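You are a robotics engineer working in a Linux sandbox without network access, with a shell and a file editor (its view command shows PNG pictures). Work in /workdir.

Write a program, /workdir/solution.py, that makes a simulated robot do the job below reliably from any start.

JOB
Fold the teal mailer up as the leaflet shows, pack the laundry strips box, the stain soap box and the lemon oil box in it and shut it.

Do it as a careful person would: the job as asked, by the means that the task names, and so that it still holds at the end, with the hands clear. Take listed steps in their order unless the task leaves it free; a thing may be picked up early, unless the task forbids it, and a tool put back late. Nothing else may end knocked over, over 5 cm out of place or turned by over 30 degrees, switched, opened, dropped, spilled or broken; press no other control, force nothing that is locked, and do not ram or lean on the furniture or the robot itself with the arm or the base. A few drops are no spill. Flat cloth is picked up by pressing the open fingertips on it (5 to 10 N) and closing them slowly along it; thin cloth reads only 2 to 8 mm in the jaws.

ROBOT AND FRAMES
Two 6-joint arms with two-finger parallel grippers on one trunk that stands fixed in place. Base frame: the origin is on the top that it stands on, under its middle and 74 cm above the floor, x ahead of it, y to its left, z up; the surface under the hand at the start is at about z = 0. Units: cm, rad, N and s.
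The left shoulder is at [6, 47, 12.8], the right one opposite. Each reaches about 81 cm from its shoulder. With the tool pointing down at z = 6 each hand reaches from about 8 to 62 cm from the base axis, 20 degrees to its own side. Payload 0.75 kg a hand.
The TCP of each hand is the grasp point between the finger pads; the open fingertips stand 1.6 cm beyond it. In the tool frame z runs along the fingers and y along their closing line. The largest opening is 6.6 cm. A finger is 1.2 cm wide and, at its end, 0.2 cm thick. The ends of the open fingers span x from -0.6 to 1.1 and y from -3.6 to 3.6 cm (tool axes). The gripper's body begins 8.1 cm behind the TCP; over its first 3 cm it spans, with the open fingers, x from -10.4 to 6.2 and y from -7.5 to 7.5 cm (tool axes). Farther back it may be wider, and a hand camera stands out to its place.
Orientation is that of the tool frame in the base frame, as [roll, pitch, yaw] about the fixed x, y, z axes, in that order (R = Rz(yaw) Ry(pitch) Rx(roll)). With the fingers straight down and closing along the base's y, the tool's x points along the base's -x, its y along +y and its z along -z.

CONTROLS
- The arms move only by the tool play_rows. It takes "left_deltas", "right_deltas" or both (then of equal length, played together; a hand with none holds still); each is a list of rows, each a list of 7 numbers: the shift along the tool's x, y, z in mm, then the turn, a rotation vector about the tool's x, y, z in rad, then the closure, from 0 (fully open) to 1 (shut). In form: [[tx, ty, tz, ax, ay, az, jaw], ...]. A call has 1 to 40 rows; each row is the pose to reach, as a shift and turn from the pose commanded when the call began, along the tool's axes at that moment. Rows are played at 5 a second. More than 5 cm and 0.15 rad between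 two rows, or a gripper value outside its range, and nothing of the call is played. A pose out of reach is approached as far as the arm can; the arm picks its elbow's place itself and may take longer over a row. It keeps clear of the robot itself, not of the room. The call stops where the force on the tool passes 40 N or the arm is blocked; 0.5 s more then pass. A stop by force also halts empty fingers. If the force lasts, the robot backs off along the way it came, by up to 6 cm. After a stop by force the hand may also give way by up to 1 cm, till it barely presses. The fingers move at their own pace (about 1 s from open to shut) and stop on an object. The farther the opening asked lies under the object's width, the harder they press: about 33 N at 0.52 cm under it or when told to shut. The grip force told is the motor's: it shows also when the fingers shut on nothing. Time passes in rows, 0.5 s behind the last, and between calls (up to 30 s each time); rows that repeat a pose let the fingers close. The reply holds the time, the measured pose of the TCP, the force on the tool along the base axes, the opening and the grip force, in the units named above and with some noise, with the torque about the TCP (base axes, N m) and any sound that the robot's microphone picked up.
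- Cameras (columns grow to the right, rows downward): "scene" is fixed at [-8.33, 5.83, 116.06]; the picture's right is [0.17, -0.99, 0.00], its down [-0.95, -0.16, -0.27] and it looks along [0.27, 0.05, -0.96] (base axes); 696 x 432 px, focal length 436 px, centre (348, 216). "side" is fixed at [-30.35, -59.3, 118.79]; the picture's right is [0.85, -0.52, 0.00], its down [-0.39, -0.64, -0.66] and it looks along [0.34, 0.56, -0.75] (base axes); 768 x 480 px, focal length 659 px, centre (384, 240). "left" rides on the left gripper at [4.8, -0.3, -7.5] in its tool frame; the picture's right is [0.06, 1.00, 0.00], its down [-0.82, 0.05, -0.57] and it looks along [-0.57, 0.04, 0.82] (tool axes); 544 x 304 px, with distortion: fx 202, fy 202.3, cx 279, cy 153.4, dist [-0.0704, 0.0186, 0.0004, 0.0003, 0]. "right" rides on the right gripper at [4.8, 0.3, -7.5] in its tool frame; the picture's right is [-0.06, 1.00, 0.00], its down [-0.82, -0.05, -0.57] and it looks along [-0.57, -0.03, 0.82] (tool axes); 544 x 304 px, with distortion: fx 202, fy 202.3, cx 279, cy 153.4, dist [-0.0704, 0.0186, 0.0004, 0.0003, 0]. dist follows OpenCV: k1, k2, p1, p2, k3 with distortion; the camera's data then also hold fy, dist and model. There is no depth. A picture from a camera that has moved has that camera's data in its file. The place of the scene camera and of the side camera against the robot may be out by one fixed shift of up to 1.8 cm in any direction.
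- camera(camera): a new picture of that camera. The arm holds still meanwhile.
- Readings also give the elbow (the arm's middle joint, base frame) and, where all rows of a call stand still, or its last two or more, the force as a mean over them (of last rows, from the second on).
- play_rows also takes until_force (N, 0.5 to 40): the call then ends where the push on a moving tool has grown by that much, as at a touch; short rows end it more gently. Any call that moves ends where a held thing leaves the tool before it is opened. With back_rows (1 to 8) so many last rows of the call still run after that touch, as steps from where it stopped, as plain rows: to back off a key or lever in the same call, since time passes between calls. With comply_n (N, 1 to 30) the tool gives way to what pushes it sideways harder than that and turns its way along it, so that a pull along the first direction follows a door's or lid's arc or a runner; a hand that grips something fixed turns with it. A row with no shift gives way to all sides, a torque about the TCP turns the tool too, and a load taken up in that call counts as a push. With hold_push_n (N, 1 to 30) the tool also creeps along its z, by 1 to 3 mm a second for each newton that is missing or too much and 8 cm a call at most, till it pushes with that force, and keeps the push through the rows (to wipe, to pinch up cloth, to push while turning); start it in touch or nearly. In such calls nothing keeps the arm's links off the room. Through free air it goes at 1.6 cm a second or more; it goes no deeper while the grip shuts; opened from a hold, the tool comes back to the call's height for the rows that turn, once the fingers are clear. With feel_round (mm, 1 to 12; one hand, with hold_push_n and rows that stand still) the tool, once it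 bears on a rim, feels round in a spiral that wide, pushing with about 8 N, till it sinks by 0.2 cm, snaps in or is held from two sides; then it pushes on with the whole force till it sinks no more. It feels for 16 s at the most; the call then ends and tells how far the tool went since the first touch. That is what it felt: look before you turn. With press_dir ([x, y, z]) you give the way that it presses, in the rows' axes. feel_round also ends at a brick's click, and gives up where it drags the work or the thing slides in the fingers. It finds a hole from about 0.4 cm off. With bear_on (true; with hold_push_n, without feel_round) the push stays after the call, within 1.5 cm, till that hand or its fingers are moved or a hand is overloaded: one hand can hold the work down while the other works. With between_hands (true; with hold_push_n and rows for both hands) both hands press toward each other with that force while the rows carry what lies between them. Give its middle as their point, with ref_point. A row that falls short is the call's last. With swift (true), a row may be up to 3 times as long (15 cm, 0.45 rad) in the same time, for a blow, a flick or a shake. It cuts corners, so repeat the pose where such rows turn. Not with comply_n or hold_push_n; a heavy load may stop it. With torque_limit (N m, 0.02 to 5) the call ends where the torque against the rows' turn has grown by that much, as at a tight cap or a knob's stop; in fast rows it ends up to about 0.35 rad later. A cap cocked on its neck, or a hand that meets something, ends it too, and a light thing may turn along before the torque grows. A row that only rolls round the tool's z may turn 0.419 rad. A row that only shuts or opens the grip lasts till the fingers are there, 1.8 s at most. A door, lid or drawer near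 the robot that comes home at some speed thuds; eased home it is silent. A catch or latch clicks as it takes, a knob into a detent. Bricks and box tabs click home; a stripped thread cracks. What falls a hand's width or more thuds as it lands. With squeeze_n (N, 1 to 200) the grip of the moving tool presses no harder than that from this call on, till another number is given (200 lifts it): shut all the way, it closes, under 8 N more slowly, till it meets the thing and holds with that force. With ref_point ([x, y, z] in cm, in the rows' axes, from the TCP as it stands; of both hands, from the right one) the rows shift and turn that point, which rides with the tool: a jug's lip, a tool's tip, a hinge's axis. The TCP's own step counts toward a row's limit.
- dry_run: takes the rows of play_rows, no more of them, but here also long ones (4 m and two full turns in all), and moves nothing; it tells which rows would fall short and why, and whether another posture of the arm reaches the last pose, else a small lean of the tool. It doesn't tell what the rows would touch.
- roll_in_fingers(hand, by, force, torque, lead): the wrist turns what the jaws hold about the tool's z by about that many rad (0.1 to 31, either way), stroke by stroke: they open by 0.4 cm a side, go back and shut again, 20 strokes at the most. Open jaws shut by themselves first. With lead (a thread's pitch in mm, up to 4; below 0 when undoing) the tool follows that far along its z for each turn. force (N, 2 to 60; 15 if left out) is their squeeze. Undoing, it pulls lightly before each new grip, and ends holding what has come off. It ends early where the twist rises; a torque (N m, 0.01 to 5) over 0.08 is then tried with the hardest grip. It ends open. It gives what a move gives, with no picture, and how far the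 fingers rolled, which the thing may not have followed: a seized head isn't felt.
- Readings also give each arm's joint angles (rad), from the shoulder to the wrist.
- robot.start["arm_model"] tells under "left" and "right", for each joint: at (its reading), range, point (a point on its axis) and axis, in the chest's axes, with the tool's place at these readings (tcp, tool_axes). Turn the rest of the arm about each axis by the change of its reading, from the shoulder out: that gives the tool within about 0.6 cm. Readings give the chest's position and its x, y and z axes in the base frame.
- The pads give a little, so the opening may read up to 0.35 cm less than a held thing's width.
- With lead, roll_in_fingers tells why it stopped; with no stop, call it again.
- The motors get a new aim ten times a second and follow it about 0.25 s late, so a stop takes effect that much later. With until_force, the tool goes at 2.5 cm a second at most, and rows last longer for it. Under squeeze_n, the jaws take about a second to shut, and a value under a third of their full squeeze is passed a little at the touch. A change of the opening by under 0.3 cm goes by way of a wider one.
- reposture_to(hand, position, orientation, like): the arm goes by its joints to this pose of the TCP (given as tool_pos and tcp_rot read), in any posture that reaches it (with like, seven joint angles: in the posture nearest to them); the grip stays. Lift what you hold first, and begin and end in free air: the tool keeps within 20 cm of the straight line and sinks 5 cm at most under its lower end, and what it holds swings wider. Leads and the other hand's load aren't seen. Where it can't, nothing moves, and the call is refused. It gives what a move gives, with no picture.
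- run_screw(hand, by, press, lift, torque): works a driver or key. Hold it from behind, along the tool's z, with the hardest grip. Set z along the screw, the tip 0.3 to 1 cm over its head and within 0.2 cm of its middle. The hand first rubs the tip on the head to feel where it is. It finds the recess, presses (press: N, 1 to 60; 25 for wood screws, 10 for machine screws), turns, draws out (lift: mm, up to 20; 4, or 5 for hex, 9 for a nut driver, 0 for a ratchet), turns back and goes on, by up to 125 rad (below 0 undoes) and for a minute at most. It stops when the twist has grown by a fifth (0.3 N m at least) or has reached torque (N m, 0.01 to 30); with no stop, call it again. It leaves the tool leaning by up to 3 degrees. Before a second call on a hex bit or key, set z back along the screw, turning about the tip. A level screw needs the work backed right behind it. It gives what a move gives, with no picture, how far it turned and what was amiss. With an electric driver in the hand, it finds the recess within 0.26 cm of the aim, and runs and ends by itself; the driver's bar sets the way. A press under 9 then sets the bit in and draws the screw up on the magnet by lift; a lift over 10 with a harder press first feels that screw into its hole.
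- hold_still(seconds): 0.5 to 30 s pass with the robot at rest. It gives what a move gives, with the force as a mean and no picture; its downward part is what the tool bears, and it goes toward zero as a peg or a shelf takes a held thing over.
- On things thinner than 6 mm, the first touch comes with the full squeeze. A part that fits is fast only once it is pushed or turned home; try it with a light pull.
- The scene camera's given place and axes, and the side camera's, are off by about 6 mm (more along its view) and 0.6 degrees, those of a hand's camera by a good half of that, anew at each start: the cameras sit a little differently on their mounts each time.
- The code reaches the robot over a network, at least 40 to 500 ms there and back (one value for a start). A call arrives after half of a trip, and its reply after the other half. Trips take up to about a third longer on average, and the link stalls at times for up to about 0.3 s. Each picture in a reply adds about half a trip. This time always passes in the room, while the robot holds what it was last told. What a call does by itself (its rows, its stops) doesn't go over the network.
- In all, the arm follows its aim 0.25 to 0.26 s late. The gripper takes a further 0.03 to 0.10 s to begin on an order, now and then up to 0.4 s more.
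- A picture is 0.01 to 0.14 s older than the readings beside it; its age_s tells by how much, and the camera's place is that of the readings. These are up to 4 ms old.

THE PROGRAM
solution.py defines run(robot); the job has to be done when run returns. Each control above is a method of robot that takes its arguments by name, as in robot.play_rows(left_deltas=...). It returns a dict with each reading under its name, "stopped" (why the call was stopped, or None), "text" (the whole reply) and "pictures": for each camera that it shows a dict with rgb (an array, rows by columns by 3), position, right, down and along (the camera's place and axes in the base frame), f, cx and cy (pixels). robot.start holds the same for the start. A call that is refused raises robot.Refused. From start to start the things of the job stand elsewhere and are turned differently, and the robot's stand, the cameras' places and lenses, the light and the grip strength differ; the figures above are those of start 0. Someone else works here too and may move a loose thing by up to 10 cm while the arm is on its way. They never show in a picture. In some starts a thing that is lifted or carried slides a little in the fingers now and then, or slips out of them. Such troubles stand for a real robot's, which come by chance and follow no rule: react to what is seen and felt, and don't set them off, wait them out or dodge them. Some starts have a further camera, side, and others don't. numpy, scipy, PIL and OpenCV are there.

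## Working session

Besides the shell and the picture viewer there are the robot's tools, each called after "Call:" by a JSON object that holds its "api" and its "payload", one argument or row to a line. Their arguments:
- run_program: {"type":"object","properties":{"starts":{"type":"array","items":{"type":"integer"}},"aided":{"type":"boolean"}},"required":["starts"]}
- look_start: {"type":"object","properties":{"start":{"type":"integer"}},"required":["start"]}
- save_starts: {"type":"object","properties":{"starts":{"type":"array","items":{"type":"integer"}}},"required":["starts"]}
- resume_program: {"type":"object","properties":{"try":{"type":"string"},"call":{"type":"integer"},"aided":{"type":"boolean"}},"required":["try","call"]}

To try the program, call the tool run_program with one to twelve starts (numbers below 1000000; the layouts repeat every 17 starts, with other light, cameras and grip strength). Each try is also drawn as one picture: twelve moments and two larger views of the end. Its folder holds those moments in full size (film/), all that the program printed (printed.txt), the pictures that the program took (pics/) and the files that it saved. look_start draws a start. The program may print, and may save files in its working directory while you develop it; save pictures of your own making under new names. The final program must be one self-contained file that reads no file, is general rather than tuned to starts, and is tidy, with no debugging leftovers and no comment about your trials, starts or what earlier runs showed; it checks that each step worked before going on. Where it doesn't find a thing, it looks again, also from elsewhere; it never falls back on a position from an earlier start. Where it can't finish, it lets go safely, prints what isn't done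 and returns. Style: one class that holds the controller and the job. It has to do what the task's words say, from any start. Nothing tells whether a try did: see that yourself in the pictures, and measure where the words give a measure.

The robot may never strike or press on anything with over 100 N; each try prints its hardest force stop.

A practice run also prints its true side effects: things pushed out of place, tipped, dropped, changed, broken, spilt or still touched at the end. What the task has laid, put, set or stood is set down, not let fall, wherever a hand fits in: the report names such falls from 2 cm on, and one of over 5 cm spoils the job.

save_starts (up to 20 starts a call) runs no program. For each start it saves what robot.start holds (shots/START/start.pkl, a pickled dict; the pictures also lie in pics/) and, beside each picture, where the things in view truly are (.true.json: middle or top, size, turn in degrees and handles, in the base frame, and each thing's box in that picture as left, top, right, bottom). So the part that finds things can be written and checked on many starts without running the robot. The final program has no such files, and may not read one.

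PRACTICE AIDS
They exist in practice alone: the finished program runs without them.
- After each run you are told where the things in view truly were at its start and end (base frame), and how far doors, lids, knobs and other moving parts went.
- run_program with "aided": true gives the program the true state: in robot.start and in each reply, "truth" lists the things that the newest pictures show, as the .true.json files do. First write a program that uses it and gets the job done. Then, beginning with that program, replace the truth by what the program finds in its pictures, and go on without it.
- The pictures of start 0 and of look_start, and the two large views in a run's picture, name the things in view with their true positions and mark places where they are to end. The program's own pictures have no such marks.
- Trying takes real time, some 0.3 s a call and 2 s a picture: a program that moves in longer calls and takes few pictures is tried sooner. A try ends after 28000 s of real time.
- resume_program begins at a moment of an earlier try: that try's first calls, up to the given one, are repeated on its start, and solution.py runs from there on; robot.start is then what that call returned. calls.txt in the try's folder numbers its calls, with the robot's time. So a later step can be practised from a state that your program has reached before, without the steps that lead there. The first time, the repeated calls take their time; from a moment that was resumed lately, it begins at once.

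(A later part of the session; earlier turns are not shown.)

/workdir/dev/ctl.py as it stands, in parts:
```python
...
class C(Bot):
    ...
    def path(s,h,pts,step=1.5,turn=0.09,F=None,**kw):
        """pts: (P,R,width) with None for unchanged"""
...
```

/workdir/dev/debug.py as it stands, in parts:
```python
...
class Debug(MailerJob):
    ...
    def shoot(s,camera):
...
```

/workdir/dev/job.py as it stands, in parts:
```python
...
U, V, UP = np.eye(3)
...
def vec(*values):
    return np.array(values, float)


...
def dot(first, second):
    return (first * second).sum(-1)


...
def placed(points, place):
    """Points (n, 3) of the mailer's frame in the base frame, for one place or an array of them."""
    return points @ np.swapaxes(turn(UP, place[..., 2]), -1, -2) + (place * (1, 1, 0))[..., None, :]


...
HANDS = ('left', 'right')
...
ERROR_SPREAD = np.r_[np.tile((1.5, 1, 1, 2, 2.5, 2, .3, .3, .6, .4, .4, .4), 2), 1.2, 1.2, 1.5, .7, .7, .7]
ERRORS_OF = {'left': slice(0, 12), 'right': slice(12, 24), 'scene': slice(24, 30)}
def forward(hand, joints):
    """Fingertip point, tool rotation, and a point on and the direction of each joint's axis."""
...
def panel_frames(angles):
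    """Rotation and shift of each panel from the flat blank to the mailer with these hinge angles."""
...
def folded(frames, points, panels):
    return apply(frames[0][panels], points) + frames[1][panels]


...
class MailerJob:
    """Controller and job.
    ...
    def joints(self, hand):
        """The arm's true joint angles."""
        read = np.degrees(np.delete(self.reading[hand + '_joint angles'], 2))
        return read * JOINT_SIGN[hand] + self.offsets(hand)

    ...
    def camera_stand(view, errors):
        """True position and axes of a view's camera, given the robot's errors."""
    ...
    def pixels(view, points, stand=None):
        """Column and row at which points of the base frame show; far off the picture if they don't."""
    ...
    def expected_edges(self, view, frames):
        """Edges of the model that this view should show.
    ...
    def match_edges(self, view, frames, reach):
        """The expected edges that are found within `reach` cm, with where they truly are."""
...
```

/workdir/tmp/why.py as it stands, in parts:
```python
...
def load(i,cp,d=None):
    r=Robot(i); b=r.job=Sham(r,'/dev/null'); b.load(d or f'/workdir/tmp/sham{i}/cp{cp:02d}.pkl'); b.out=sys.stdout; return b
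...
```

```bash
cd /workdir; ls runs/050_start2; cat runs/050_start2/log.txt
```

```text
calls.txt
cp01.pkl
cp02.pkl
film
film.png
log.txt
pics
printed.txt
records.pkl
solution.py
0 == 0 find the blank and pull it into the open  cpu 0
26 calib 1356 0.27 10.2,20.5,-111 off 0.6,-0.2,-0 
26   plan [  23.5   20.  -105. ] c1.0 left#4/8 m2.0 r1.8
30  glance 10.2,20.5,-111 off 0.6,-0.2,-0 
32    hold l [0.  2.  0.3] [ 0.  0. -1.] w 6.58 F [ 0.  7. 24.]
33   STOP play_rows stopped in row 8 (left hand): the force on the tool passed its limit at 40 N (the readings are from after the  []
33 Starting the step afresh: stopped in row 8 (left hand): the force on the tool passed its limit at 40 N (the readings are from after the stop); the commanded pose is now the measured one
40 look 16.0,19.7,-110 off 0.7,-0.3,0 
40   plan [  23.5   20.  -105. ] c1.0 left#4/8 m2.0 r1.8
40   plan [  23.5   20.  -105. ] c1.0 left#5/8 m2.0 r1.3
45  glance 16.0,19.6,-110 off 0.7,-0.2,-0 
47    hold l [0.  2.  0.3] [ 0.  0. -1.] w 6.49 F [-3.  4. 21.]
54 look 22.8,19.4,-109 off 0.7,-0.2,-0 
54    slid [  16.02   19.65 -110.02] -> [  22.75   19.44 -108.89]
54   plan stay c1.0 left#5/8 m2.0 r1.5
59 look 22.8,19.4,-109 off 0.7,-0.2,-0 
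59   plan stay c1.0 left#5/8 m2.0 r1.5
87 calib 2009 0.27 23.0,19.4,-109 off 0.5,-0.2,-0 
90 look 22.9,19.4,-109 off 0.6,-0.2,-0 
90 == 1 lift the front wall off the table  cpu 16
90   plan stay c1.0 left#5/8 m2.0 r1.6
94  glance 22.9,19.4,-109 off 0.6,-0.2,-0 
108 look 23.6,18.8,-108 off 0.5,-0.2,-1 
108   plan stay c1.0 left#5/8 m2.0 r1.5
112  glance 23.6,18.8,-108 off 0.5,-0.2,-1 
126 look 24.4,18.4,-108 off 0.5,-0.2,-0 
126   plan stay c1.0 left#5/8 m1.9 r1.7
130  glance 24.3,18.4,-108 off 0.6,-0.2,-0 
133   STOP play_rows stopped in row 3 (left hand): the force on the tool passed its limit at 40 N (the readings are from after the  []
133 Starting the step afresh: stopped in row 3 (left hand): the force on the tool passed its limit at 40 N (the readings are from after the stop); the commanded pose is now the measured one
142 look 24.9,18.1,-107 off 0.5,-0.3,0 
142   plan stay c1.0 left#6/8 m2.1 r1.2
147  glance 24.9,18.1,-107 off 0.5,-0.3,0 
150   STOP play_rows stopped in row 3 (left hand): the force on the tool passed its limit at 40 N (the readings are from after the  []
150 Starting the step afresh: stopped in row 3 (left hand): the force on the tool passed its limit at 40 N (the readings are from after the stop); the commanded pose is now the measured one
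160 look 24.9,18.0,-107 off 0.5,-0.2,-1 
160   plan stay c1.0 left#7/8 m1.8 r1.3
164  glance 24.9,18.0,-107 off 0.5,-0.2,-1 
178 look 25.5,17.5,-107 off 0.6,-0.2,-1 
178   plan stay c1.0 left#7/8 m2.0 r1.4
182  glance 25.5,17.6,-107 off 0.6,-0.3,-1 
196 look 26.3,16.9,-107 off 0.5,-0.2,-1 
196   plan stay c1.0 left#7/8 m2.0 r1.5
200  glance 26.3,16.9,-107 off 0.5,-0.2,-1 
214 look 27.1,16.4,-107 off 0.5,-0.3,-0 
214   plan stay c1.0 left#7/8 m1.9 r1.7
218  glance 27.1,16.4,-107 off 0.5,-0.3,-0 
232 look 27.6,15.9,-107 off 0.6,-0.2,-0 F=24/24
232 The mailer is folded, packed and shut.
232 cpu 33
```

View /workdir/runs/050_start2/film.png

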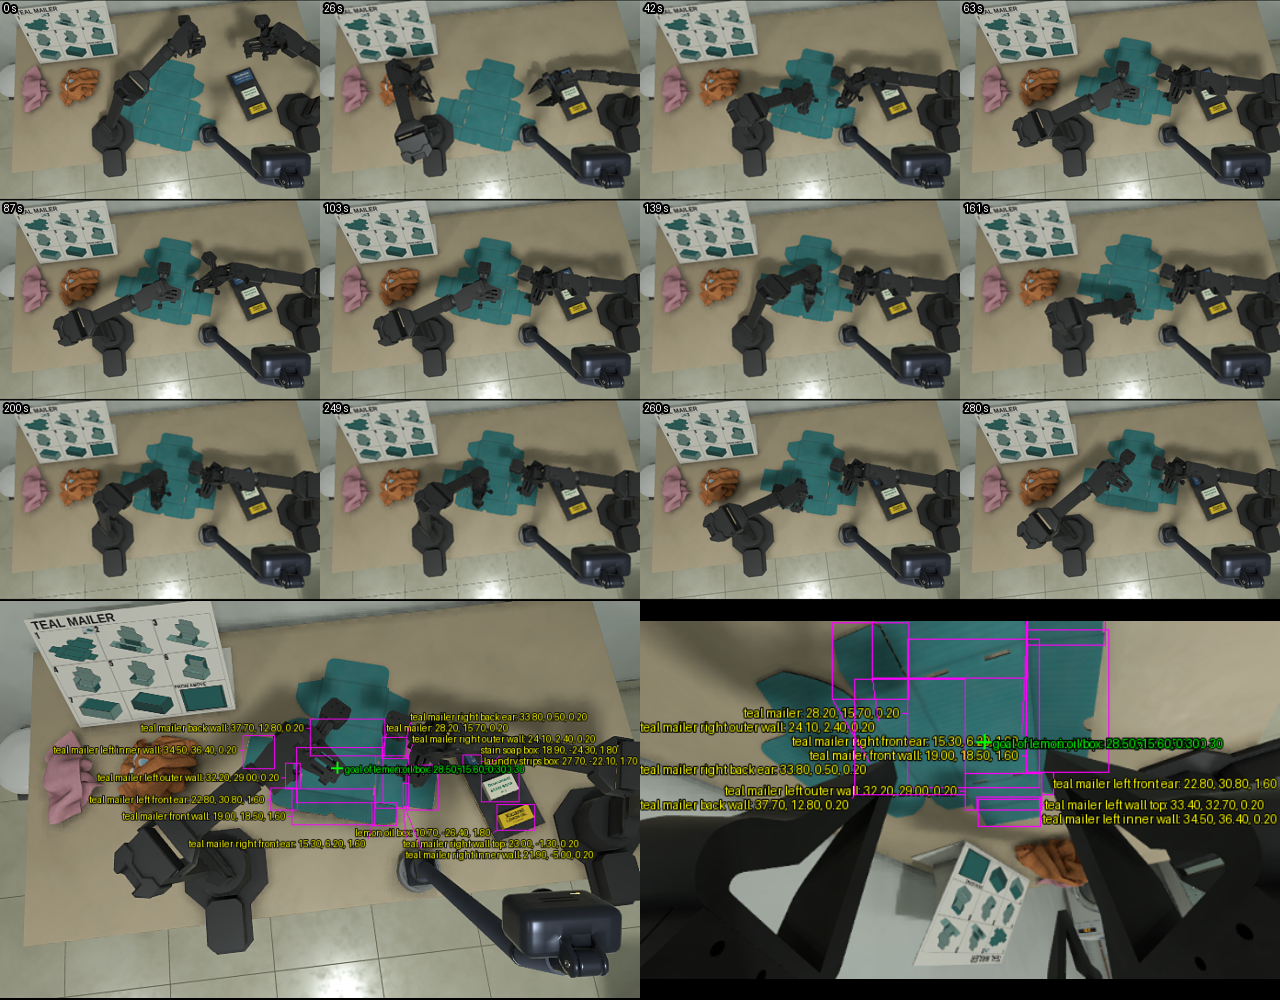

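```bash
cd /workdir; python3 - <<'E'
import pickle,numpy as np
np.set_printoptions(precision=2,suppress=True,linewidth=170)
recs,pics=pickle.load(open('runs/050_start2/records.pkl','rb'))
for r in recs:
    if r.get('learn'):
        e=r['after']['errors']; print(r['ns'],r['after']['place']); print(' L',e[:12],'\n R',e[12:24],'\n S',e[24:]); print(r['truth'].get('teal mailer'))
d=pickle.load(open('runs/050_start2/cp02.pkl','rb'))
print(np.sqrt(np.diag(np.linalg.inv(d['certainty']))))
E
sed -n 1,60p runs/050_start2/calls.txt | cut -c1-220; ls runs/050_start2/pics | head -20; grep -n "def prise" -A32 dev/ops.py
```

```text
[2, 6, 8, 13, 15, 16, 18, 21, 23, 25, 26] [  10.18   20.48 -110.97]
 L [ 0.42 -0.01 -0.08 -0.94  2.56 -0.22 -0.26  0.21  0.8  -0.21  0.04 -0.04] 
 R [ 1.55  0.15 -0.29 -2.03 -1.04  0.98  0.11 -0.01 -0.15 -0.26 -0.17  0.04] 
 S [-0.24  0.66 -1.09 -0.02 -0.64 -0.05]
{'name': 'teal mailer', 'centre': [10.8, 20.3, 0.2], 'size': [20.6, 12.8, 0.3], 'yaw': -111.0, 'tilt': 0, 'foot_top_z': [0.0, 0.3]}
[60, 65, 68, 71, 73, 75, 76, 78, 80, 82, 84, 86, 87] [  22.98   19.43 -108.76]
 L [ 0.68  0.03 -0.4  -0.91  2.78 -0.25 -0.35  0.15  0.94 -0.29  0.09 -0.03] 
 R [ 1.44  0.04 -0.19 -2.01 -1.04  0.8   0.07 -0.01 -0.12 -0.22 -0.16  0.03] 
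 S [-0.03  0.55 -1.18  0.01 -0.64  0.06]
{'name': 'teal mailer', 'centre': [23.5, 19.2, 0.2], 'size': [20.6, 12.8, 0.3], 'yaw': -109.0, 'tilt': 0, 'foot_top_z': [0.0, 0.3]}
[0.09 0.1  0.13 0.03 0.08 0.41 0.05 0.08 0.05 0.09 0.07 0.39 0.05 0.11 0.1  0.05 0.04 0.41 0.05 0.07 0.06 0.09 0.08 0.39 0.47 0.62 0.24 0.28 0.23 0.12]
1 0.3 s camera
2 3.1 s camera
3 4.3 s reposture_to
4 6.7 s reposture_to
5 7.7 s reposture_to
6 7.7 s camera
7 10.2 s reposture_to
8 10.2 s camera
9 11.4 s reposture_to
10 13.0 s reposture_to
11 14.9 s reposture_to
12 15.8 s reposture_to
13 15.9 s camera
14 19.0 s reposture_to
15 19.1 s camera
16 19.2 s camera
17 22.2 s reposture_to
18 22.3 s camera
19 24.0 s reposture_to
20 25.9 s reposture_to
21 26.1 s camera
22 28.0 s reposture_to
23 28.1 s camera
24 29.6 s reposture_to
25 29.6 s camera
26 29.7 s camera
27 36.0 s reposture_to
28 36.1 s camera
29 36.2 s camera
30 36.3 s camera
31 38.7 s play_rows
32 39.6 s play_rows
33 41.6 s play_rows
34 42.4 s reposture_to
35 44.0 s play_rows
36 45.9 s reposture_to
37 47.2 s reposture_to
38 47.3 s camera
39 47.4 s camera
40 47.5 s camera
41 50.7 s reposture_to
42 52.5 s reposture_to
43 52.5 s camera
44 52.7 s camera
45 52.8 s camera
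46 55.1 s play_rows
47 56.0 s play_rows
48 58.0 s play_rows
49 59.6 s play_rows
50 61.4 s reposture_to
51 62.7 s reposture_to
52 62.8 s camera
53 62.9 s camera
54 63.1 s camera
55 65.0 s reposture_to
56 66.3 s reposture_to
57 66.4 s camera
58 66.5 s camera
59 66.6 s camera
60 67.7 s camera
000_left.json
000_left.png
000_right.json
000_right.png
000_scene.json
000_scene.png
000_side.json
000_side.png
001_scene.json
001_scene.png
002_scene.json
002_scene.png
006_left.json
006_left.png
009_left.json
009_left.png
015_left.json
015_left.png
017_left.json
017_left.png
```

```bash
cd /workdir; ls runs/050_start2/pics | grep png | tr '\n' ' '; python3 - <<'E'
import cv2,numpy as np
a=[cv2.imread(f'runs/050_start2/pics/{n}.png') for n in ('006_left','009_left','015_left','017_left')]
cv2.imwrite('tmp/a.png',np.vstack([np.hstack(a[:2]),np.hstack(a[2:])]))
E
grep -n "^def \|^    def " dev/ops.py dev/ctl.py | head -80
```

```text
000_left.png 000_right.png 000_scene.png 000_side.png 001_scene.png 002_scene.png 006_left.png 009_left.png 015_left.png 017_left.png 018_scene.png 020_right.png 024_right.png 026_right.png 028_right.png 029_scene.png 032_scene.png 033_left.png 034_right.png 044_scene.png 045_left.png 046_right.png 050_scene.png 051_left.png 052_right.png 060_scene.png 061_left.png 062_right.png 065_scene.png 066_left.png 067_right.png 068_scene.png 074_left.png 077_left.png 081_left.png 083_left.png 086_left.png 087_scene.png 089_right.png 092_right.png 094_right.png 096_right.png 099_right.png 100_scene.png 101_scene.png 102_left.png 103_right.png 105_scene.png 106_left.png 107_right.png 121_scene.png 122_left.png 123_right.png 125_scene.png 126_left.png 127_right.png 141_scene.png 142_left.png 143_right.png 145_scene.png 146_left.png 147_right.png 158_scene.png 159_left.png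 160_right.png 163_scene.png 164_left.png 165_right.png 177_scene.png 178_left.png 179_right.png 181_scene.png 182_left.png 183_right.png 196_scene.png 197_left.png 198_right.png 200_scene.png 201_left.png 202_right.png 215_scene.png 216_left.png 217_right.png 219_scene.png 220_left.png 221_right.png 234_scene.png 235_left.png 236_right.png 238_scene.png 239_left.png 240_right.png 253_scene.png 254_left.png 255_right.png dev/ops.py:2:def dirv(a): return A(-np.cos(rad(a)),np.sin(rad(a)))
dev/ops.py:3:def nout(a): return A(-np.sin(rad(a)),-np.cos(rad(a)))
dev/ops.py:6:    def __init__(s,b,h,origin,e,slant=0,cam=None):
dev/ops.py:10:    def pose(s,Q,E,w=None,finger=0):
dev/ops.py:14:def ang(b,n): return b.ang[n]
dev/ops.py:15:def enter(b,pl,H,th,Lp=6.9,depth=2.8):
dev/ops.py:20:def swept(b,h,pts):
dev/ops.py:22:def hold(b,s,u,v,avoid,f=10):
dev/ops.py:37:def leave(b,h,d=9):
dev/ops.py:39:def ear(b,s,k,th,top=150,r=4.2,hh=3.2,e00=0):
dev/ops.py:50:def carry(b,h,c,yaw,th,u=0,r=4.6):
dev/ops.py:55:def edge(b,h,H,d,Lp,slant=0,t0=2.6,top=55,cl=1.3,f=12):
dev/ops.py:66:def chain(o,T,r,t=None):
dev/ops.py:69:def sidewall(b,s,r=4.0):
dev/ops.py:81:def holdat(b,h,P,R,f=10):
dev/ops.py:83:def backwall(b,tops=(140,152,162,170,176)):
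dev/ops.py:86:    def at(a):
dev/ops.py:93:def frontwall(b,tops=(140,155,165,174)):
dev/ops.py:102:def flatten(b,h='left',tops=(130,145,158,168,177),r=4.8,u=0,slant=20):
dev/ops.py:110:def holdF(b,h,u,a,slant=20,f=8,r=4.3):
dev/ops.py:113:    def free(a1=92):
dev/ops.py:116:def holdear(b,s,a=91,f=6,lean=35):
dev/ops.py:118:    def at(a):
dev/ops.py:124:def roll(b,s,r=4.0,v=-0.5,slant=25,cams=('side',)):
dev/ops.py:136:def crease(b,s,v=-0.5,slant=25):
dev/ops.py:138:    def under(t):
dev/ops.py:145:def raise_(b,s,v=-0.5,slant=20):
dev/ops.py:151:def roll2(b,s,v=-1,slant=20,d2=4.0,cams=('side',)):
dev/ops.py:162:def slanted(p,sl,side):
dev/ops.py:165:def roll3(b,s,v=-1.3,slant=25,cams=('side',)):
dev/ops.py:167:    def st(o,T,r1,d2):
dev/ops.py:177:    def __init__(x,b,h,s,f): x.b,x.h,x.s,x.f=b,h,s,f; x.P,x.R=b.aim[h]; x.o=b.W(s*10.4,0,0); x.ax=b.M[:,1]*s
dev/ops.py:178:    def tilt(x,a): T=rv(x.ax*rad(a)); x.b.to(x.h,x.o+T@(x.P-x.o),T@x.R,F=A(0,0,-x.f),turn=0.04)
dev/ops.py:179:    def move(x,c,yaw):
dev/ops.py:181:    def __call__(x): b,h=x.b,x.h; b.to(h,x.P,x.R); b.jaws(h,3); b.to(h,x.P-x.R[:,2]*8); b.park(h)
dev/ops.py:182:def roll4(b,s,held,v=-1.3,slant=25,cams=('side',),tilt=12,o0=24):
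dev/ops.py:187:    def st(T):
dev/ops.py:196:def holdwall(b,s,to=None,v=-1.3,slant=25,f=6,z=3.8):
dev/ops.py:204:    def __init__(x,b): x.b=b
dev/ops.py:205:    def pose(x,L,P,z,xx,w=None):
dev/ops.py:207:    def side(x,s,L,u,w=None,d=7.7,lift=0,pitch=20):
dev/ops.py:209:    def flap(x,L,H,f,ph,r,g,w,lean,pitch,xx):
dev/ops.py:213:    def wing(x,s,L,ph,d=7.7,r=4.0):
dev/ops.py:215:    def tuck(x,L,ph,xx,r=4.0,u=0,g=None,pitch=0):
dev/ops.py:217:def holdlid(b,s,L):
dev/ops.py:220:def wing(b,s,L,cams=('side',)):
dev/ops.py:225:def tuck(b,h,L,top,xx,cams=('side',)):
dev/ops.py:230:def twist(b,s,top=135,pitch=40,r=3.3,u=5.8,f=4,cams=('side',)):
dev/ops.py:232:    def at(ph):
dev/ops.py:238:def wing2(b,s,cams=('side',),d=6):
dev/ops.py:244:def corner(b,L,T,xx,a=3.2,c=3.2,w=None,rot=0):
dev/ops.py:248:def shut(b,h,xx=(-1,30),cams=('side',),T1=114):
dev/ctl.py:4:def grav(q,h):
dev/ctl.py:9:def ikn(h,p,R,q0,w=(0,0,0,1,1,1)):
dev/ctl.py:12:def jw(w): return float(np.clip(1-w/6.6,0,1))
dev/ctl.py:15:    def __init__(s,robot):
dev/ctl.py:19:    def qt(s,h): return canon(h,s.last[h+'_joint angles'])+OFF[h]
dev/ctl.py:20:    def now(s,h):
dev/ctl.py:24:    def motor(s,h,P,R,F=None):
dev/ctl.py:32:    def go(s,h,P,R,w=None):
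dev/ctl.py:38:    def jaws(s,h,w,**kw): return Bot.play(s,**{h:[(None,None,jw(w))]*2},**kw)
dev/ctl.py:39:    def path(s,h,pts,step=1.5,turn=0.09,F=None,**kw):
dev/ctl.py:50:    def to(s,h,P=None,R=None,w=None,**kw): return s.path(h,[(P,R,w)],**kw)
dev/ctl.py:51:    def by(s,h,d,**kw): return s.to(h,s.aim[h][0]+A(d),**kw)
dev/ctl.py:52:    def frame_m(s):
dev/ctl.py:55:    def W(s,*p): return s.c+s.M@A(*p)
dev/ctl.py:56:    def ts(s,h,tag=''):
dev/ctl.py:59:    def ori(s,h,P,z,y=None,x=None,prefer=None):
dev/ctl.py:69:    def park(s,h):
```

View /workdir/tmp/a.png

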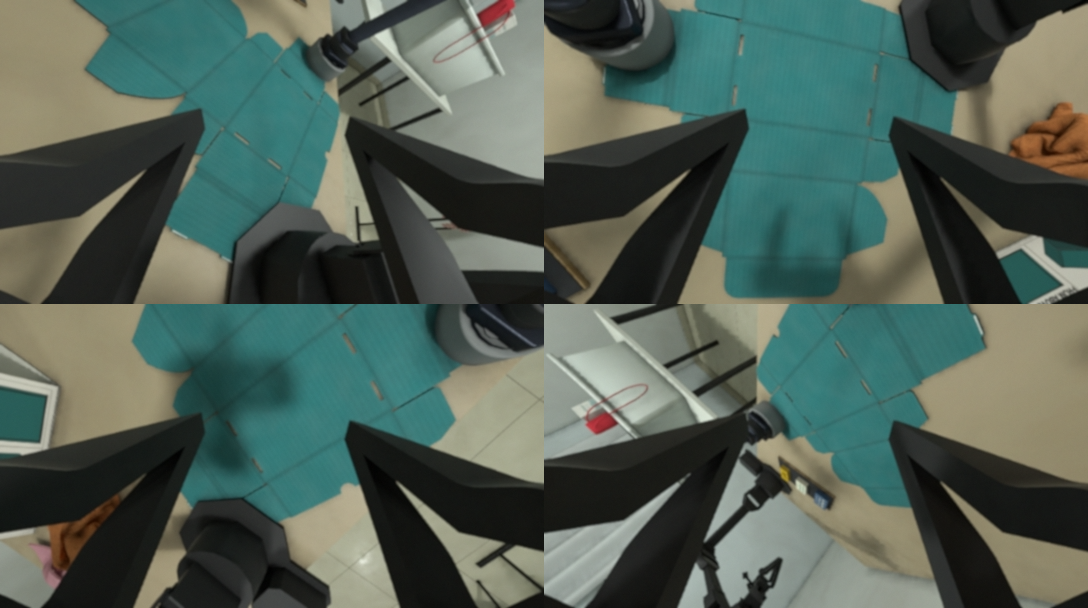

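```bash
cd /workdir; ls shots | tr '\n' ' '; cat > tmp/tips.py <<'E'
import sys; sys.path.insert(0,'/workdir/dev')
from debug import *
import glob
crops=[]
for i in range(8):
    st=pickle.load(open(f'shots/{i}/start.pkl','rb')); row=[]
    for h in HANDS:
        p=st['pictures'][h]; R=Rotation.from_euler('xyz',st[h+'_tcp_rot']).as_matrix(); P=vec(*st[h+'_tool_pos'])
        eye=(vec(*p['position'])-P)@R; ax=R.T@np.column_stack([p[k] for k in('right','down','along')])
        view={'picture':p}; pts=vec(*product((-.6,.6),(-3.3,3.3),[1.6]))
        px=MailerJob.pixels(view,pts,(eye,ax))
        print(i,h,eye,ax[:,2],ax[:,0],p['f'],p['cx'],p['cy'],st[h+'_grip_width'])
        im=cv2.resize(p['rgb'][...,::-1],None,fx=5,fy=5,interpolation=cv2.INTER_CUBIC).copy(); im=np.uint8(255*(im/255.)**.55)
        for q in px: cv2.circle(im,tuple(np.int32((q+.5)*5)),3,(0,0,255),-1)
        row+= [im[90*5:150*5,175*5:225*5],im[90*5:150*5,330*5:380*5]]
    crops.append(np.hstack(row))
cv2.imwrite('tmp/a.png',np.vstack(crops[:4]))
E
python3 tmp/tips.py
```

```text
0 1 10 11 12 13 14 15 16 2 3 4 5 6 7 8 9 0 left [ 4.76 -0.2  -7.45] [-0.57  0.04  0.82] [ 0.06  1.   -0.  ] 202.0 279.0 153.4 6.56
0 right [ 4.74  0.28 -7.42] [-0.57 -0.03  0.82] [-0.06  1.   -0.  ] 202.0 279.0 153.4 6.6
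1 left [ 4.87 -0.27 -7.44] [-0.57  0.03  0.82] [ 0.06  1.   -0.  ] 202.0 279.0 153.4 6.61
1 right [ 4.81  0.33 -7.37] [-0.57 -0.03  0.82] [-0.06  1.   -0.  ] 202.0 279.0 153.4 6.61
2 left [ 4.75 -0.25 -7.48] [-0.57  0.04  0.82] [ 0.06  1.   -0.  ] 202.0 279.0 153.4 6.61
2 right [ 4.78  0.25 -7.39] [-0.57 -0.04  0.82] [-0.06  1.   -0.  ] 202.0 279.0 153.4 6.62
3 left [ 4.89 -0.32 -7.49] [-0.57  0.03  0.82] [ 0.06  1.   -0.  ] 202.0 279.0 153.4 6.61
3 right [ 4.83  0.33 -7.4 ] [-0.57 -0.03  0.82] [-0.06  1.    0.  ] 202.0 279.0 153.4 6.57
4 left [ 4.88 -0.28 -7.47] [-0.57  0.04  0.82] [ 0.06  1.   -0.  ] 202.0 279.0 153.4 6.61
4 right [ 4.82  0.35 -7.39] [-0.57 -0.03  0.82] [-0.06  1.   -0.  ] 202.0 279.0 153.4 6.59
5 left [ 4.82 -0.37 -7.51] [-0.57  0.03  0.82] [ 0.06  1.   -0.  ] 202.0 279.0 153.4 6.59
5 right [ 4.84  0.3  -7.34] [-0.57 -0.03  0.82] [-0.06  1.   -0.  ] 202.0 279.0 153.4 6.61
6 left [ 4.83 -0.36 -7.47] [-0.57  0.03  0.82] [0.06 1.   0.  ] 202.0 279.0 153.4 6.61
6 right [ 4.85  0.32 -7.38] [-0.57 -0.03  0.82] [-0.06  1.    0.  ] 202.0 279.0 153.4 6.59
7 left [ 4.73 -0.28 -7.48] [-0.57  0.04  0.82] [ 0.06  1.   -0.  ] 202.0 279.0 153.4 6.6
7 right [ 4.78  0.2  -7.35] [-0.57 -0.03  0.82] [-0.06  1.   -0.  ] 202.0 279.0 153.4 6.61
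```

View /workdir/tmp/a.png

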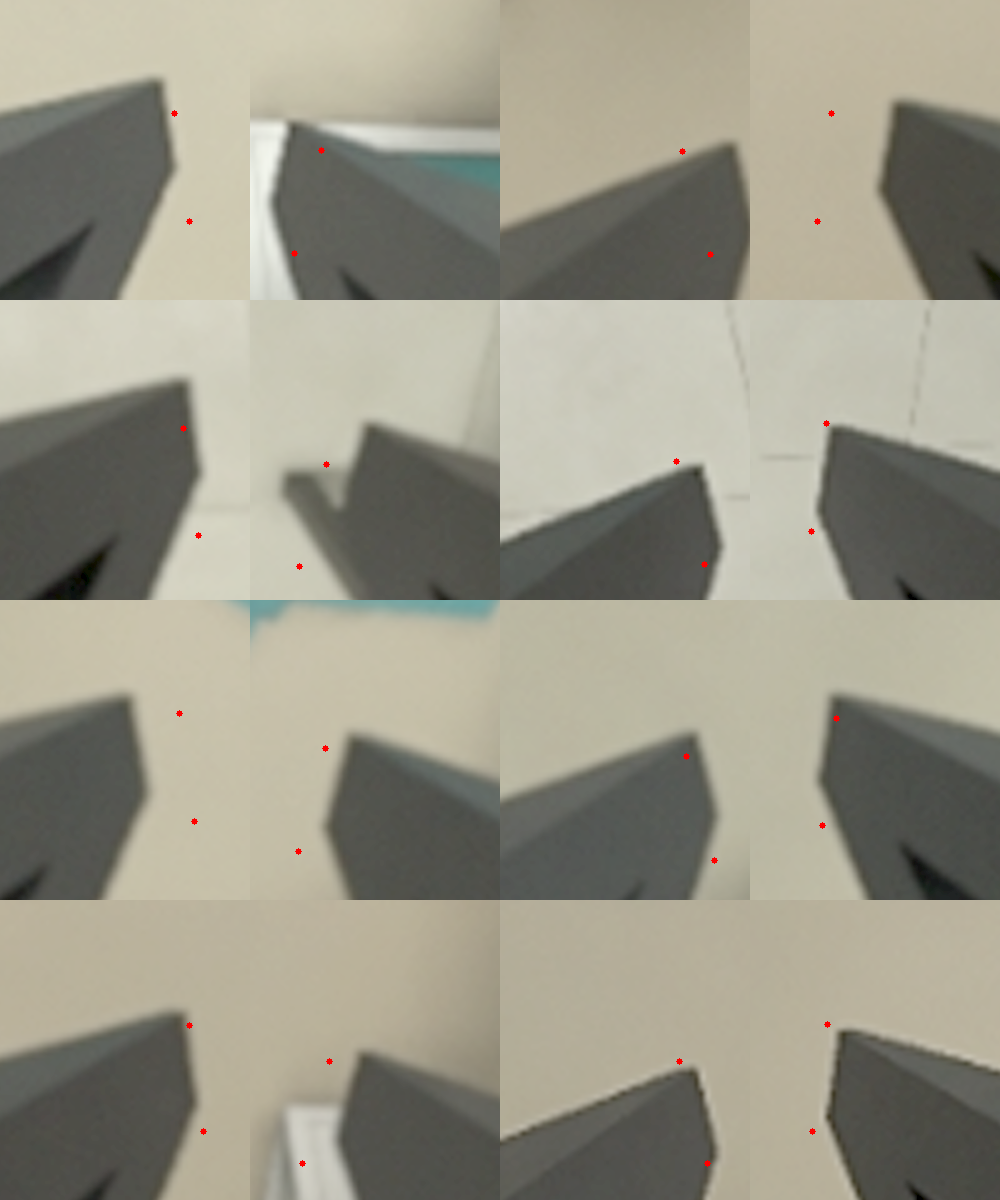

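```bash
cd /workdir; cat > dev/replay.py <<'E'
import sys; sys.path.insert(0,'/workdir/dev')
from debug import *
import glob
class Rob:
    class Refused(Exception): pass
def open_run(name):
    d=glob.glob(f'/workdir/runs/{name}*')[0]; R=pickle.load(open(d+'/records.pkl','rb')); recs,pics=R[:2]
    files=[f for f in sorted(glob.glob(d+'/pics/*.png'),key=lambda f:int(os.path.basename(f).split('_')[0])) if not os.path.basename(f).startswith('000')]
    files=files[len(files)-len(pics):]
    for p,f in zip(pics,files): assert f.endswith(p['camera']+'.png'),(f,p['camera']); p['file']=f
    r=Rob(); r.start=pickle.load(open('/workdir/shots/0/start.pkl','rb')); b=Debug(r,'/dev/null'); b.out=sys.stdout
    b.P={p['n']:p for p in pics}; b.recs=recs; b.dir=d; b.calls=R[2] if len(R)>2 else None
    cps=sorted(glob.glob(d+'/cp*.pkl'))
    if cps: b.load(cps[-1])
    return b
def view(b,n):
    p=b.P[n]; pic=dict(p['picture'],rgb=cv2.imread(p['file'])[...,::-1].copy())
    b.robot.camera=lambda camera: dict(pictures={camera:pic})
    v=MailerJob.shoot(b,p['camera']); v['read']=p['read']; v['n']=n; v['stand']=b.camera_stand(v,b.errors); return v
def restore(b,st): b.place=st['place'].copy(); b.angle=dict(st['angle']); b.errors=st['errors'].copy()
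def draw(b,v,scale=1):
    im=v['picture']['rgb'][...,::-1].copy(); im=cv2.resize(im,None,fx=scale,fy=scale,interpolation=cv2.INTER_CUBIC)
    _,_,line,px,_=b.expected_edges(v,panel_frames(b.angle))
    for q,l in zip(px,line): cv2.circle(im,tuple(np.int32(np.clip((q+.5)*scale,-9,9999))),1,(0,255,255) if l else (0,0,255),-1)
    return im
E
cat > tmp/flex.py <<'E'
import sys; sys.path.insert(0,'/workdir/dev')
from replay import *
from scipy.optimize import least_squares
b=open_run(sys.argv[1]); L=[r for r in b.recs if r.get('learn')]; data=[]
for k,r in enumerate(L):
    restore(b,r['after']); b.errors=L[-1]['after']['errors']
    for n in r['ns']:
        v=view(b,n); data.append((k,v,b.match_edges(v,panel_frames(b.angle),.7)))
    print(r['truth']['teal mailer']['centre'],r['truth']['teal mailer']['yaw'])
def weight(hand,joints):
    tip,rotation,pivots,axes=forward(hand,joints[None])
    def torque(point,force): return dot(axes,np.cross(point[:,None]-pivots,-UP))*force/100
    return (torque(pivots[:,1:3].mean(1),7.8)*(1,1,0,0,0,0)+torque(pivots[:,2:4].mean(1),6.9)*(1,1,1,0,0,0)+torque(tip+rotation@vec(-.8,0,-13.6),8.8))[0]
W=[weight(v['camera'],v['read']) if v['camera']!='scene' else None for _,v,_ in data]
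F=panel_frames(b.angle)
def res(x,fs,raw=False):
    out=[]
    for (k,v,(flat,pan,px,nm)),w in zip(data,W):
        e=x[:30].copy()
        if w is not None: e[ERRORS_OF[v['camera']]][:6]+=x[30:36]*w
        out.append(dot(b.pixels(v,placed(folded(F,flat,pan),x[36+3*k:39+3*k]),b.camera_stand(v,e))-px,nm))
    if raw: return out
    o=np.concatenate(out); o=np.sign(o)*np.sqrt(np.log1p(o**2))
    return np.r_[o/2.4,x[:30]/ERROR_SPREAD,x[30:36]/fs]
for fs in (1e-4,.5):
    x=np.r_[L[-1]['after']['errors'],np.zeros(6),np.concatenate([r['after']['place'] for r in L])]
    s=least_squares(res,x,args=(fs,),max_nfev=15); x=s.x
    print('cost',s.cost,'\n L',x[:12],'\n R',x[12:24],'\n S',x[24:30],'\n flex',x[30:36],'place',x[36:]); print(' med',vec(*[np.median(abs(o)) if len(o) else 0 for o in res(x,fs,True)]))
E
python3 tmp/flex.py 050
```

```text
[10.8, 20.3, 0.2] -111.0
[23.5, 19.2, 0.2] -109.0
cost 76.10088334328448 
 L [ 0.77  0.08 -0.42 -0.91  2.8  -0.28 -0.35  0.16  0.93 -0.26  0.09 -0.04] 
 R [ 1.44  0.02 -0.18 -2.01 -1.06  0.74  0.06 -0.04 -0.09 -0.24 -0.14  0.03] 
 S [ 0.03  0.46 -1.17  0.04 -0.62  0.15] 
 flex [-0. -0. -0. -0. -0. -0.] place [  10.34   20.45 -110.75   23.01   19.47 -108.67]
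 med [0.22 0.65 0.32 0.41 0.4  0.23 0.52 0.4  0.31 0.42 0.25 0.18 0.38 0.18 0.45 0.37 0.22 0.18 0.35 0.33 0.42 0.63 0.29 0.19]
cost 72.9141592527759 
 L [ 0.85  0.17  0.16 -0.9   2.63 -0.26 -0.34  0.17  0.85 -0.25  0.09 -0.03] 
 R [ 1.39  0.4   0.03 -2.03 -0.98  0.62  0.09 -0.07 -0.2  -0.26 -0.17  0.03] 
 S [ 0.08  0.48 -1.17  0.02 -0.62  0.21] 
 flex [ 0.   -0.01 -0.12 -0.26 -0.09  0.02] place [  10.39   20.45 -110.66   23.07   19.46 -108.6 ]
 med [0.25 0.51 0.4  0.4  0.33 0.25 0.4  0.47 0.34 0.4  0.28 0.2  0.37 0.18 0.46 0.29 0.17 0.19 0.35 0.32 0.43 0.57 0.29 0.21]
```

```bash
cd /workdir; sed -n 1,66p dev/ops.py; sed -n 1,60p dev/ctl.py; sed -n 90,110p runs/050_start2/calls.txt
```

```text
from nav import *
def dirv(a): return A(-np.cos(rad(a)),np.sin(rad(a)))
def nout(a): return A(-np.sin(rad(a)),-np.cos(rad(a)))
class Plane:
    """2-D work plane: s along 'inward' direction e, z up; tool slanted about its closing line"""
    def __init__(s,b,h,origin,e,slant=0,cam=None):
        s.o=b.W(*origin,0); s.e=b.M@A(*e,0); s.ax=np.cross(UP,s.e); s.h=h
        side=s.ax*np.sign(s.ax@(s.o-SH[h])); z=-UP*np.cos(rad(slant))+side*np.sin(rad(slant))
        s.R0=min((frame(z,k*s.e) for k in(1,-1)),key=lambda R:abs(ik(h,s.o,R)[5]) if cam is None else -R[:,0]@b.M@A(cam))
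    def pose(s,Q,E,w=None,finger=0):
        """finger=1: Q is the pad tip of the outer finger"""
        if finger: Q=Q-finger*nout(E)*w/2
        return s.o+s.e*Q[0]+UP*Q[1],rv(s.ax*rad(E-90))@s.R0,w
def ang(b,n): return b.ang[n]
def enter(b,pl,H,th,Lp=6.9,depth=2.8):
    h=pl.h; t=max(46,th); Ed=H+dirv(th)*Lp-nout(t)*0.7
    p=pl.pose(Ed+dirv(t)*3+A(0,3),t); b.go(h,p[0],p[1],2.6)
    b.path(h,[pl.pose(Ed+dirv(t)*1.5,t),pl.pose(Ed-dirv(t)*depth,t),pl.pose(H+dirv(t)*(Lp-depth),t,0)]); b.jaws(h,0); return t
HAND={1:'right',-1:'left'}
def swept(b,h,pts):
    S=[spheres(h,q,p[2] if len(p)>2 and p[2] else 0) for p in pts for q in[ik(h,p[0]-p[1]@TIP,p[1])]]; return np.vstack([a[0] for a in S]),np.concatenate([a[1] for a in S])
def hold(b,s,u,v,avoid,f=10):
    """hand of side s presses the base at (u,v), in the attitude with the most room"""
    h=HAND[s]; P=b.W(u,v,0.55); X,r=b.cloud(); X=X[X[:,2]>1.2]; card=X,np.full(len(X),0.2); best=(-99,)
    for ln in(0,8,16,24,32,40):
        for az in(0,-30,30)[:3 if ln else 1]:
            z=b.M@A(-s*np.cos(rad(az))*np.sin(rad(ln)),np.sin(rad(az))*np.sin(rad(ln)),-np.cos(rad(ln)))
            for ro in range(0,360,20):
                R=framex(z,Rz(rad(ro))[:,0]); Q=[ik(h,p-R@TIP,R) for p in(P,P+UP-z*9)]
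                if Q[0] is None or Q[1] is None: continue
                Q=A(Q); m=min((Q-QLO).min(),(QHI-Q).min(),Q[:,4].min()-0.3,Q[:,2].min()-0.65)
                if m<0.03: continue
                S=spheres(h,Q[0]); sc=min(gap(S,card),gap(S,avoid)-1.5,2)-0.01*ln-0.05*abs(Q[0][5])
                if sc>best[0]: best=(sc,R,ln,az,ro)
    R=best[1]; b.log('  hold',np.round(best[0],1),best[2:])
    b.begin(h,[(P+UP-R[:,2]*9,R),(P,R)],0); b.path(h,[(P+1*UP,)],step=2.5); b.to(h,P,F=A(0,0,-f),step=0.4); b.ts(h,'hold')
def leave(b,h,d=9):
    P,R=b.aim[h]; b.path(h,[(P+UP,),(P+UP-R[:,2]*d,)],step=2.5); b.park(h)
def ear(b,s,k,th,top=150,r=4.2,hh=3.2,e00=0):
    """side s, k=+1 back / -1 front"""
    h=HAND[s]; H=A(s*10,k*6.4,0.15); w=A(0,k*np.cos(rad(th)),np.sin(rad(th))); n=A(0,-k*np.sin(rad(th)),np.cos(rad(th))); e0=A(s,0,0); pts=[]; R=None
    for ph in np.linspace(e00-25,top,17):
        P=b.W(*(H+hh*w+r*(np.cos(rad(ph))*e0+np.sin(rad(ph))*n)))
        if k>0: az=rad(np.interp(ph,[45,top],[-5,65])); el=rad(np.interp(ph,[10,65,top],[38,60,52])); z=A(-s*np.cos(az)*np.cos(el),np.sin(az)*np.cos(el),-np.sin(el)); x=A(0,0,-1)
        else: z=A(-s*0.2,np.interp(ph,[60,top],[0.35,0]),-1); x=A(0.3*s,1,0)
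        pts.append((P,b.M@framex(z,x)))
    P,R=pts[0]; pre=[(P-R[:,2]*6+UP*2,R),(P-R[:,2]*4,R)]; b.begin(h,pre+pts,0); b.path(h,pre[1:]+pts,step=1.2); b.ts(h,'ear'); b.look('ear',('scene',))
    P,R=pts[-1]; b.path(h,pts[-2:-7:-1]+[(pts[-6][0]+b.M@A(s*3,0,0),),(pts[-6][0]+b.M@A(s*8,0,8),)])

def carry(b,h,c,yaw,th,u=0,r=4.6):
    """pinch the standing front wall and slide the mailer"""
    pl=Plane(b,h,(u,-6.4),(0,1),slant=12); H=A(0,.15); P,R,_=pl.pose(H+dirv(th)*r,th)
    b.go(h,P-R[:,2]*8,R,3.5); b.to(h,P); b.jaws(h,0)
    T=Rz(rad(yaw))@b.M.T; P2=A(*c,0)+T@(P-b.c); b.to(h,P2,T@R); b.jaws(h,3.5); b.to(h,P2-(T@R)[:,2]*8); b.park(h); b.look('moved',('scene',)); b.frame_m()
def edge(b,h,H,d,Lp,slant=0,t0=2.6,top=55,cl=1.3,f=12):
    """H hinge point (u,v), d outward"""
    M=b.M; H=b.W(*H,0.15); d=M@A(*d,0); ax=np.cross(d,UP)
    z=rv(d*rad(slant))@-UP; R=min((frame(z,s*d) for s in(1,-1)),key=lambda R:abs(ik(h,H,R)[5])); R=rv(-ax*rad(t0))@R
    P=H+d*(Lp+0.3-3.3); P[2]=0.6*abs(np.sin(rad(slant)))+0.3
    b.go(h,P+5*UP,R,6.6); b.to(h,P+0.8*UP); b.to(h,P,F=A(0,0,-f),step=0.3); b.ts(h,'down')
    dz=b.now(h)[0][2]-P[2]; P=P-d*0.4
    b.path(h,[(P,R,6.6-cl)]*3,F=A(0,0,-f)); b.log('grip',b.last[h+'_gripper_force'])
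    b.path(h,[(H+rv(ax*rad(a))@(P-H),rv(ax*rad(a))@R) for a in np.arange(3,top+.1,3)],F=A(0,0,-f)); g=b.last[h+'_gripper_force']; b.ts(h,f'top {g}')
    b.path(h,[(H+rv(ax*rad(a))@(P-H)+UP*dz,rv(ax*rad(a))@R) for a in np.arange(top,top-28,-4)]); b.to(h,w=6.6)
    b.by(h,-b.aim[h][1][:,2]*3+UP*4); b.look('rel',(h,)); return g>2
def chain(o,T,r,t=None):
from lib import *
OFF={'left':rad([1.0,0.4,-1.15,-0.83,3.0,0.33]),'right':rad([1.02,0.36,-0.55,-2.06,-0.79,0.6])}
TIP=A(0,0,1.6); UP=A(0,0,1)
def grav(q,h):
    ax,pt,P,R=axes_points(h,q)
    ms=[(0.8,(pt[1]+pt[2])/2,2),(0.7,(pt[2]+pt[3])/2,3),(0.9,P-R[:,2]*12-R[:,0]*0.8,6)]
    return A([sum(m*9.81*ax[j]@np.cross(c-pt[j],[0,0,-1])/100 for m,c,k in ms if j<k) for j in range(6)])
FA=rad([.14,.11,.13,.2,.29,.17]); FB=rad([0,.15,.14,.57,.48,.72]); FC=rad([0,.10,.11,.2,0,.3])
def ikn(h,p,R,q0,w=(0,0,0,1,1,1)):
    c=[ik(h,p,R,f) for f in(False,True)]
    return None if c[0] is None else min(c,key=lambda q:np.abs(q-q0)@A(w)+(9 if q[4]<-1.8 else 0))
def jw(w): return float(np.clip(1-w/6.6,0,1))
class C(Bot):
    """poses are (tip between the fingers, R) in the true frame"""
    def __init__(s,robot):
        super().__init__(robot); s.aim={}; s.fs={}; s.q={}
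        for h in('left','right'):
            s.aim[h]=s.now(h); s.fs[h]=np.zeros(6); s.q[h]=s.qt(h)
    def qt(s,h): return canon(h,s.last[h+'_joint angles'])+OFF[h]
    def now(s,h):
        p,R=s.pose(h); q0=canon(h,s.last[h+'_joint angles']); q=ikn(h,p,R,q0)
        if q is None or np.abs(q-q0).max()>0.05: q=q0
        _,_,P,R=axes_points(h,q+OFF[h]); return P+R@TIP,R
    def motor(s,h,P,R,F=None):
        q=ikn(h,P-R@TIP,R,s.q[h])
        if q is None: raise ValueError(f'{h} cannot reach {P} {reach(h,P-R@TIP,R):.1f}')
        dq=(q-s.q[h]+np.pi)%(2*np.pi)-np.pi; s.fs[h]=np.clip(s.fs[h]+dq/0.003,-1,1); s.q[h]=q; g=grav(q,h)
        c=q-OFF[h]-FB*g+s.fs[h]*(FA+FC*np.abs(g))
        if F is not None:
            ax,pt,_,_=axes_points(h,q); c=c+np.cross(ax,(P-pt)/100)@F*A(1/300,1/300,1/300,1/100,1/100,1/80)
        _,_,p,Rr=axes_points(h,c); return p,Rr
    def go(s,h,P,R,w=None):
        if w is not None and abs(jw(w)-s.jaw[h])>0.01: s.jaws(h,w)
        q=ikn(h,A(P)-R@TIP,R,np.zeros(6)*A(1,1,1,1,1,1),(0,0,0,1,0,0.5))
        if q is None: raise ValueError(f'{h} cannot reach {P} {reach(h,A(P)-R@TIP,R):.1f}')
        s.fs[h]=np.clip(s.fs[h]+(q-s.q[h])/0.003,-1,1); s.q[h]=q; j=q*(A(-1,1,1,-1,1,-1) if h=='left' else 1)
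        s.aim[h]=(A(P),R); return s.goto(h,*s.motor(h,A(P),R),like=[float(x) for x in(j[0],j[1],0,*j[2:])])
    def jaws(s,h,w,**kw): return Bot.play(s,**{h:[(None,None,jw(w))]*2},**kw)
    def path(s,h,pts,step=1.5,turn=0.09,F=None,**kw):
        """pts: (P,R,width) with None for unchanged"""
        a=(*s.aim[h],s.jaw[h]); rows=[]
        for w in pts:
            b=(a[0] if w[0] is None else A(w[0]),a[1] if len(w)<2 or w[1] is None else w[1],a[2] if len(w)<3 or w[2] is None else jw(w[2]))
            d=lg(a[1].T@b[1]); n=max(1,int(np.ceil(max(np.linalg.norm(b[0]-a[0])/step,np.linalg.norm(d)/turn)-1e-6)))
            for j in range(1,n+1): rows.append((*s.motor(h,a[0]+(b[0]-a[0])*j/n,a[1]@rv(d*j/n),F),a[2]+(b[2]-a[2])*j/n))
            a=b
        s.aim[h]=a[:2]; r=Bot.play(s,step=4.5,turn=0.14,**{h:rows},**kw)
        if r.get('stopped'): s.aim[h]=s.now(h)
        return r
    def to(s,h,P=None,R=None,w=None,**kw): return s.path(h,[(P,R,w)],**kw)
    def by(s,h,d,**kw): return s.to(h,s.aim[h][0]+A(d),**kw)
    def frame_m(s):
        c,a=true_pose(s.T) if getattr(s,'flat',False) else (A(*s.T['teal mailer']['centre'][:2],0),rad(s.T['teal mailer']['yaw']))
        s.c,s.M=c,Rz(a)
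    def W(s,*p): return s.c+s.M@A(*p)
    def ts(s,h,tag=''):
        P,R=s.now(h); a,Ra=s.aim[h]; L=lambda v:s.M.T@v
        s.log(f'{s.n} {tag} {h[0]} uvz',L(P-s.c),'err',L(P-a),'r',np.round(deg(L(lg(R@Ra.T))),1),'F',np.round(L(A(s.last[h+'_force'])),0),'w',s.last[h+'_grip_width'])
    def ori(s,h,P,z,y=None,x=None,prefer=None):
        """tool along z (mailer frame), closing line along +-y, whichever the wrist likes"""
90 103.2 s camera
91 105.9 s reposture_to
92 106.0 s camera
93 106.1 s camera
94 106.3 s camera
95 108.3 s play_rows
96 109.5 s play_rows
97 111.2 s play_rows
98 115.5 s play_rows
99 117.9 s play_rows
100 119.1 s play_rows
101 120.7 s play_rows
102 121.4 s reposture_to
103 123.0 s play_rows
104 124.7 s reposture_to
105 125.6 s reposture_to
106 125.7 s camera
107 125.8 s camera
108 125.9 s camera
109 129.0 s reposture_to
110 129.1 s camera
```

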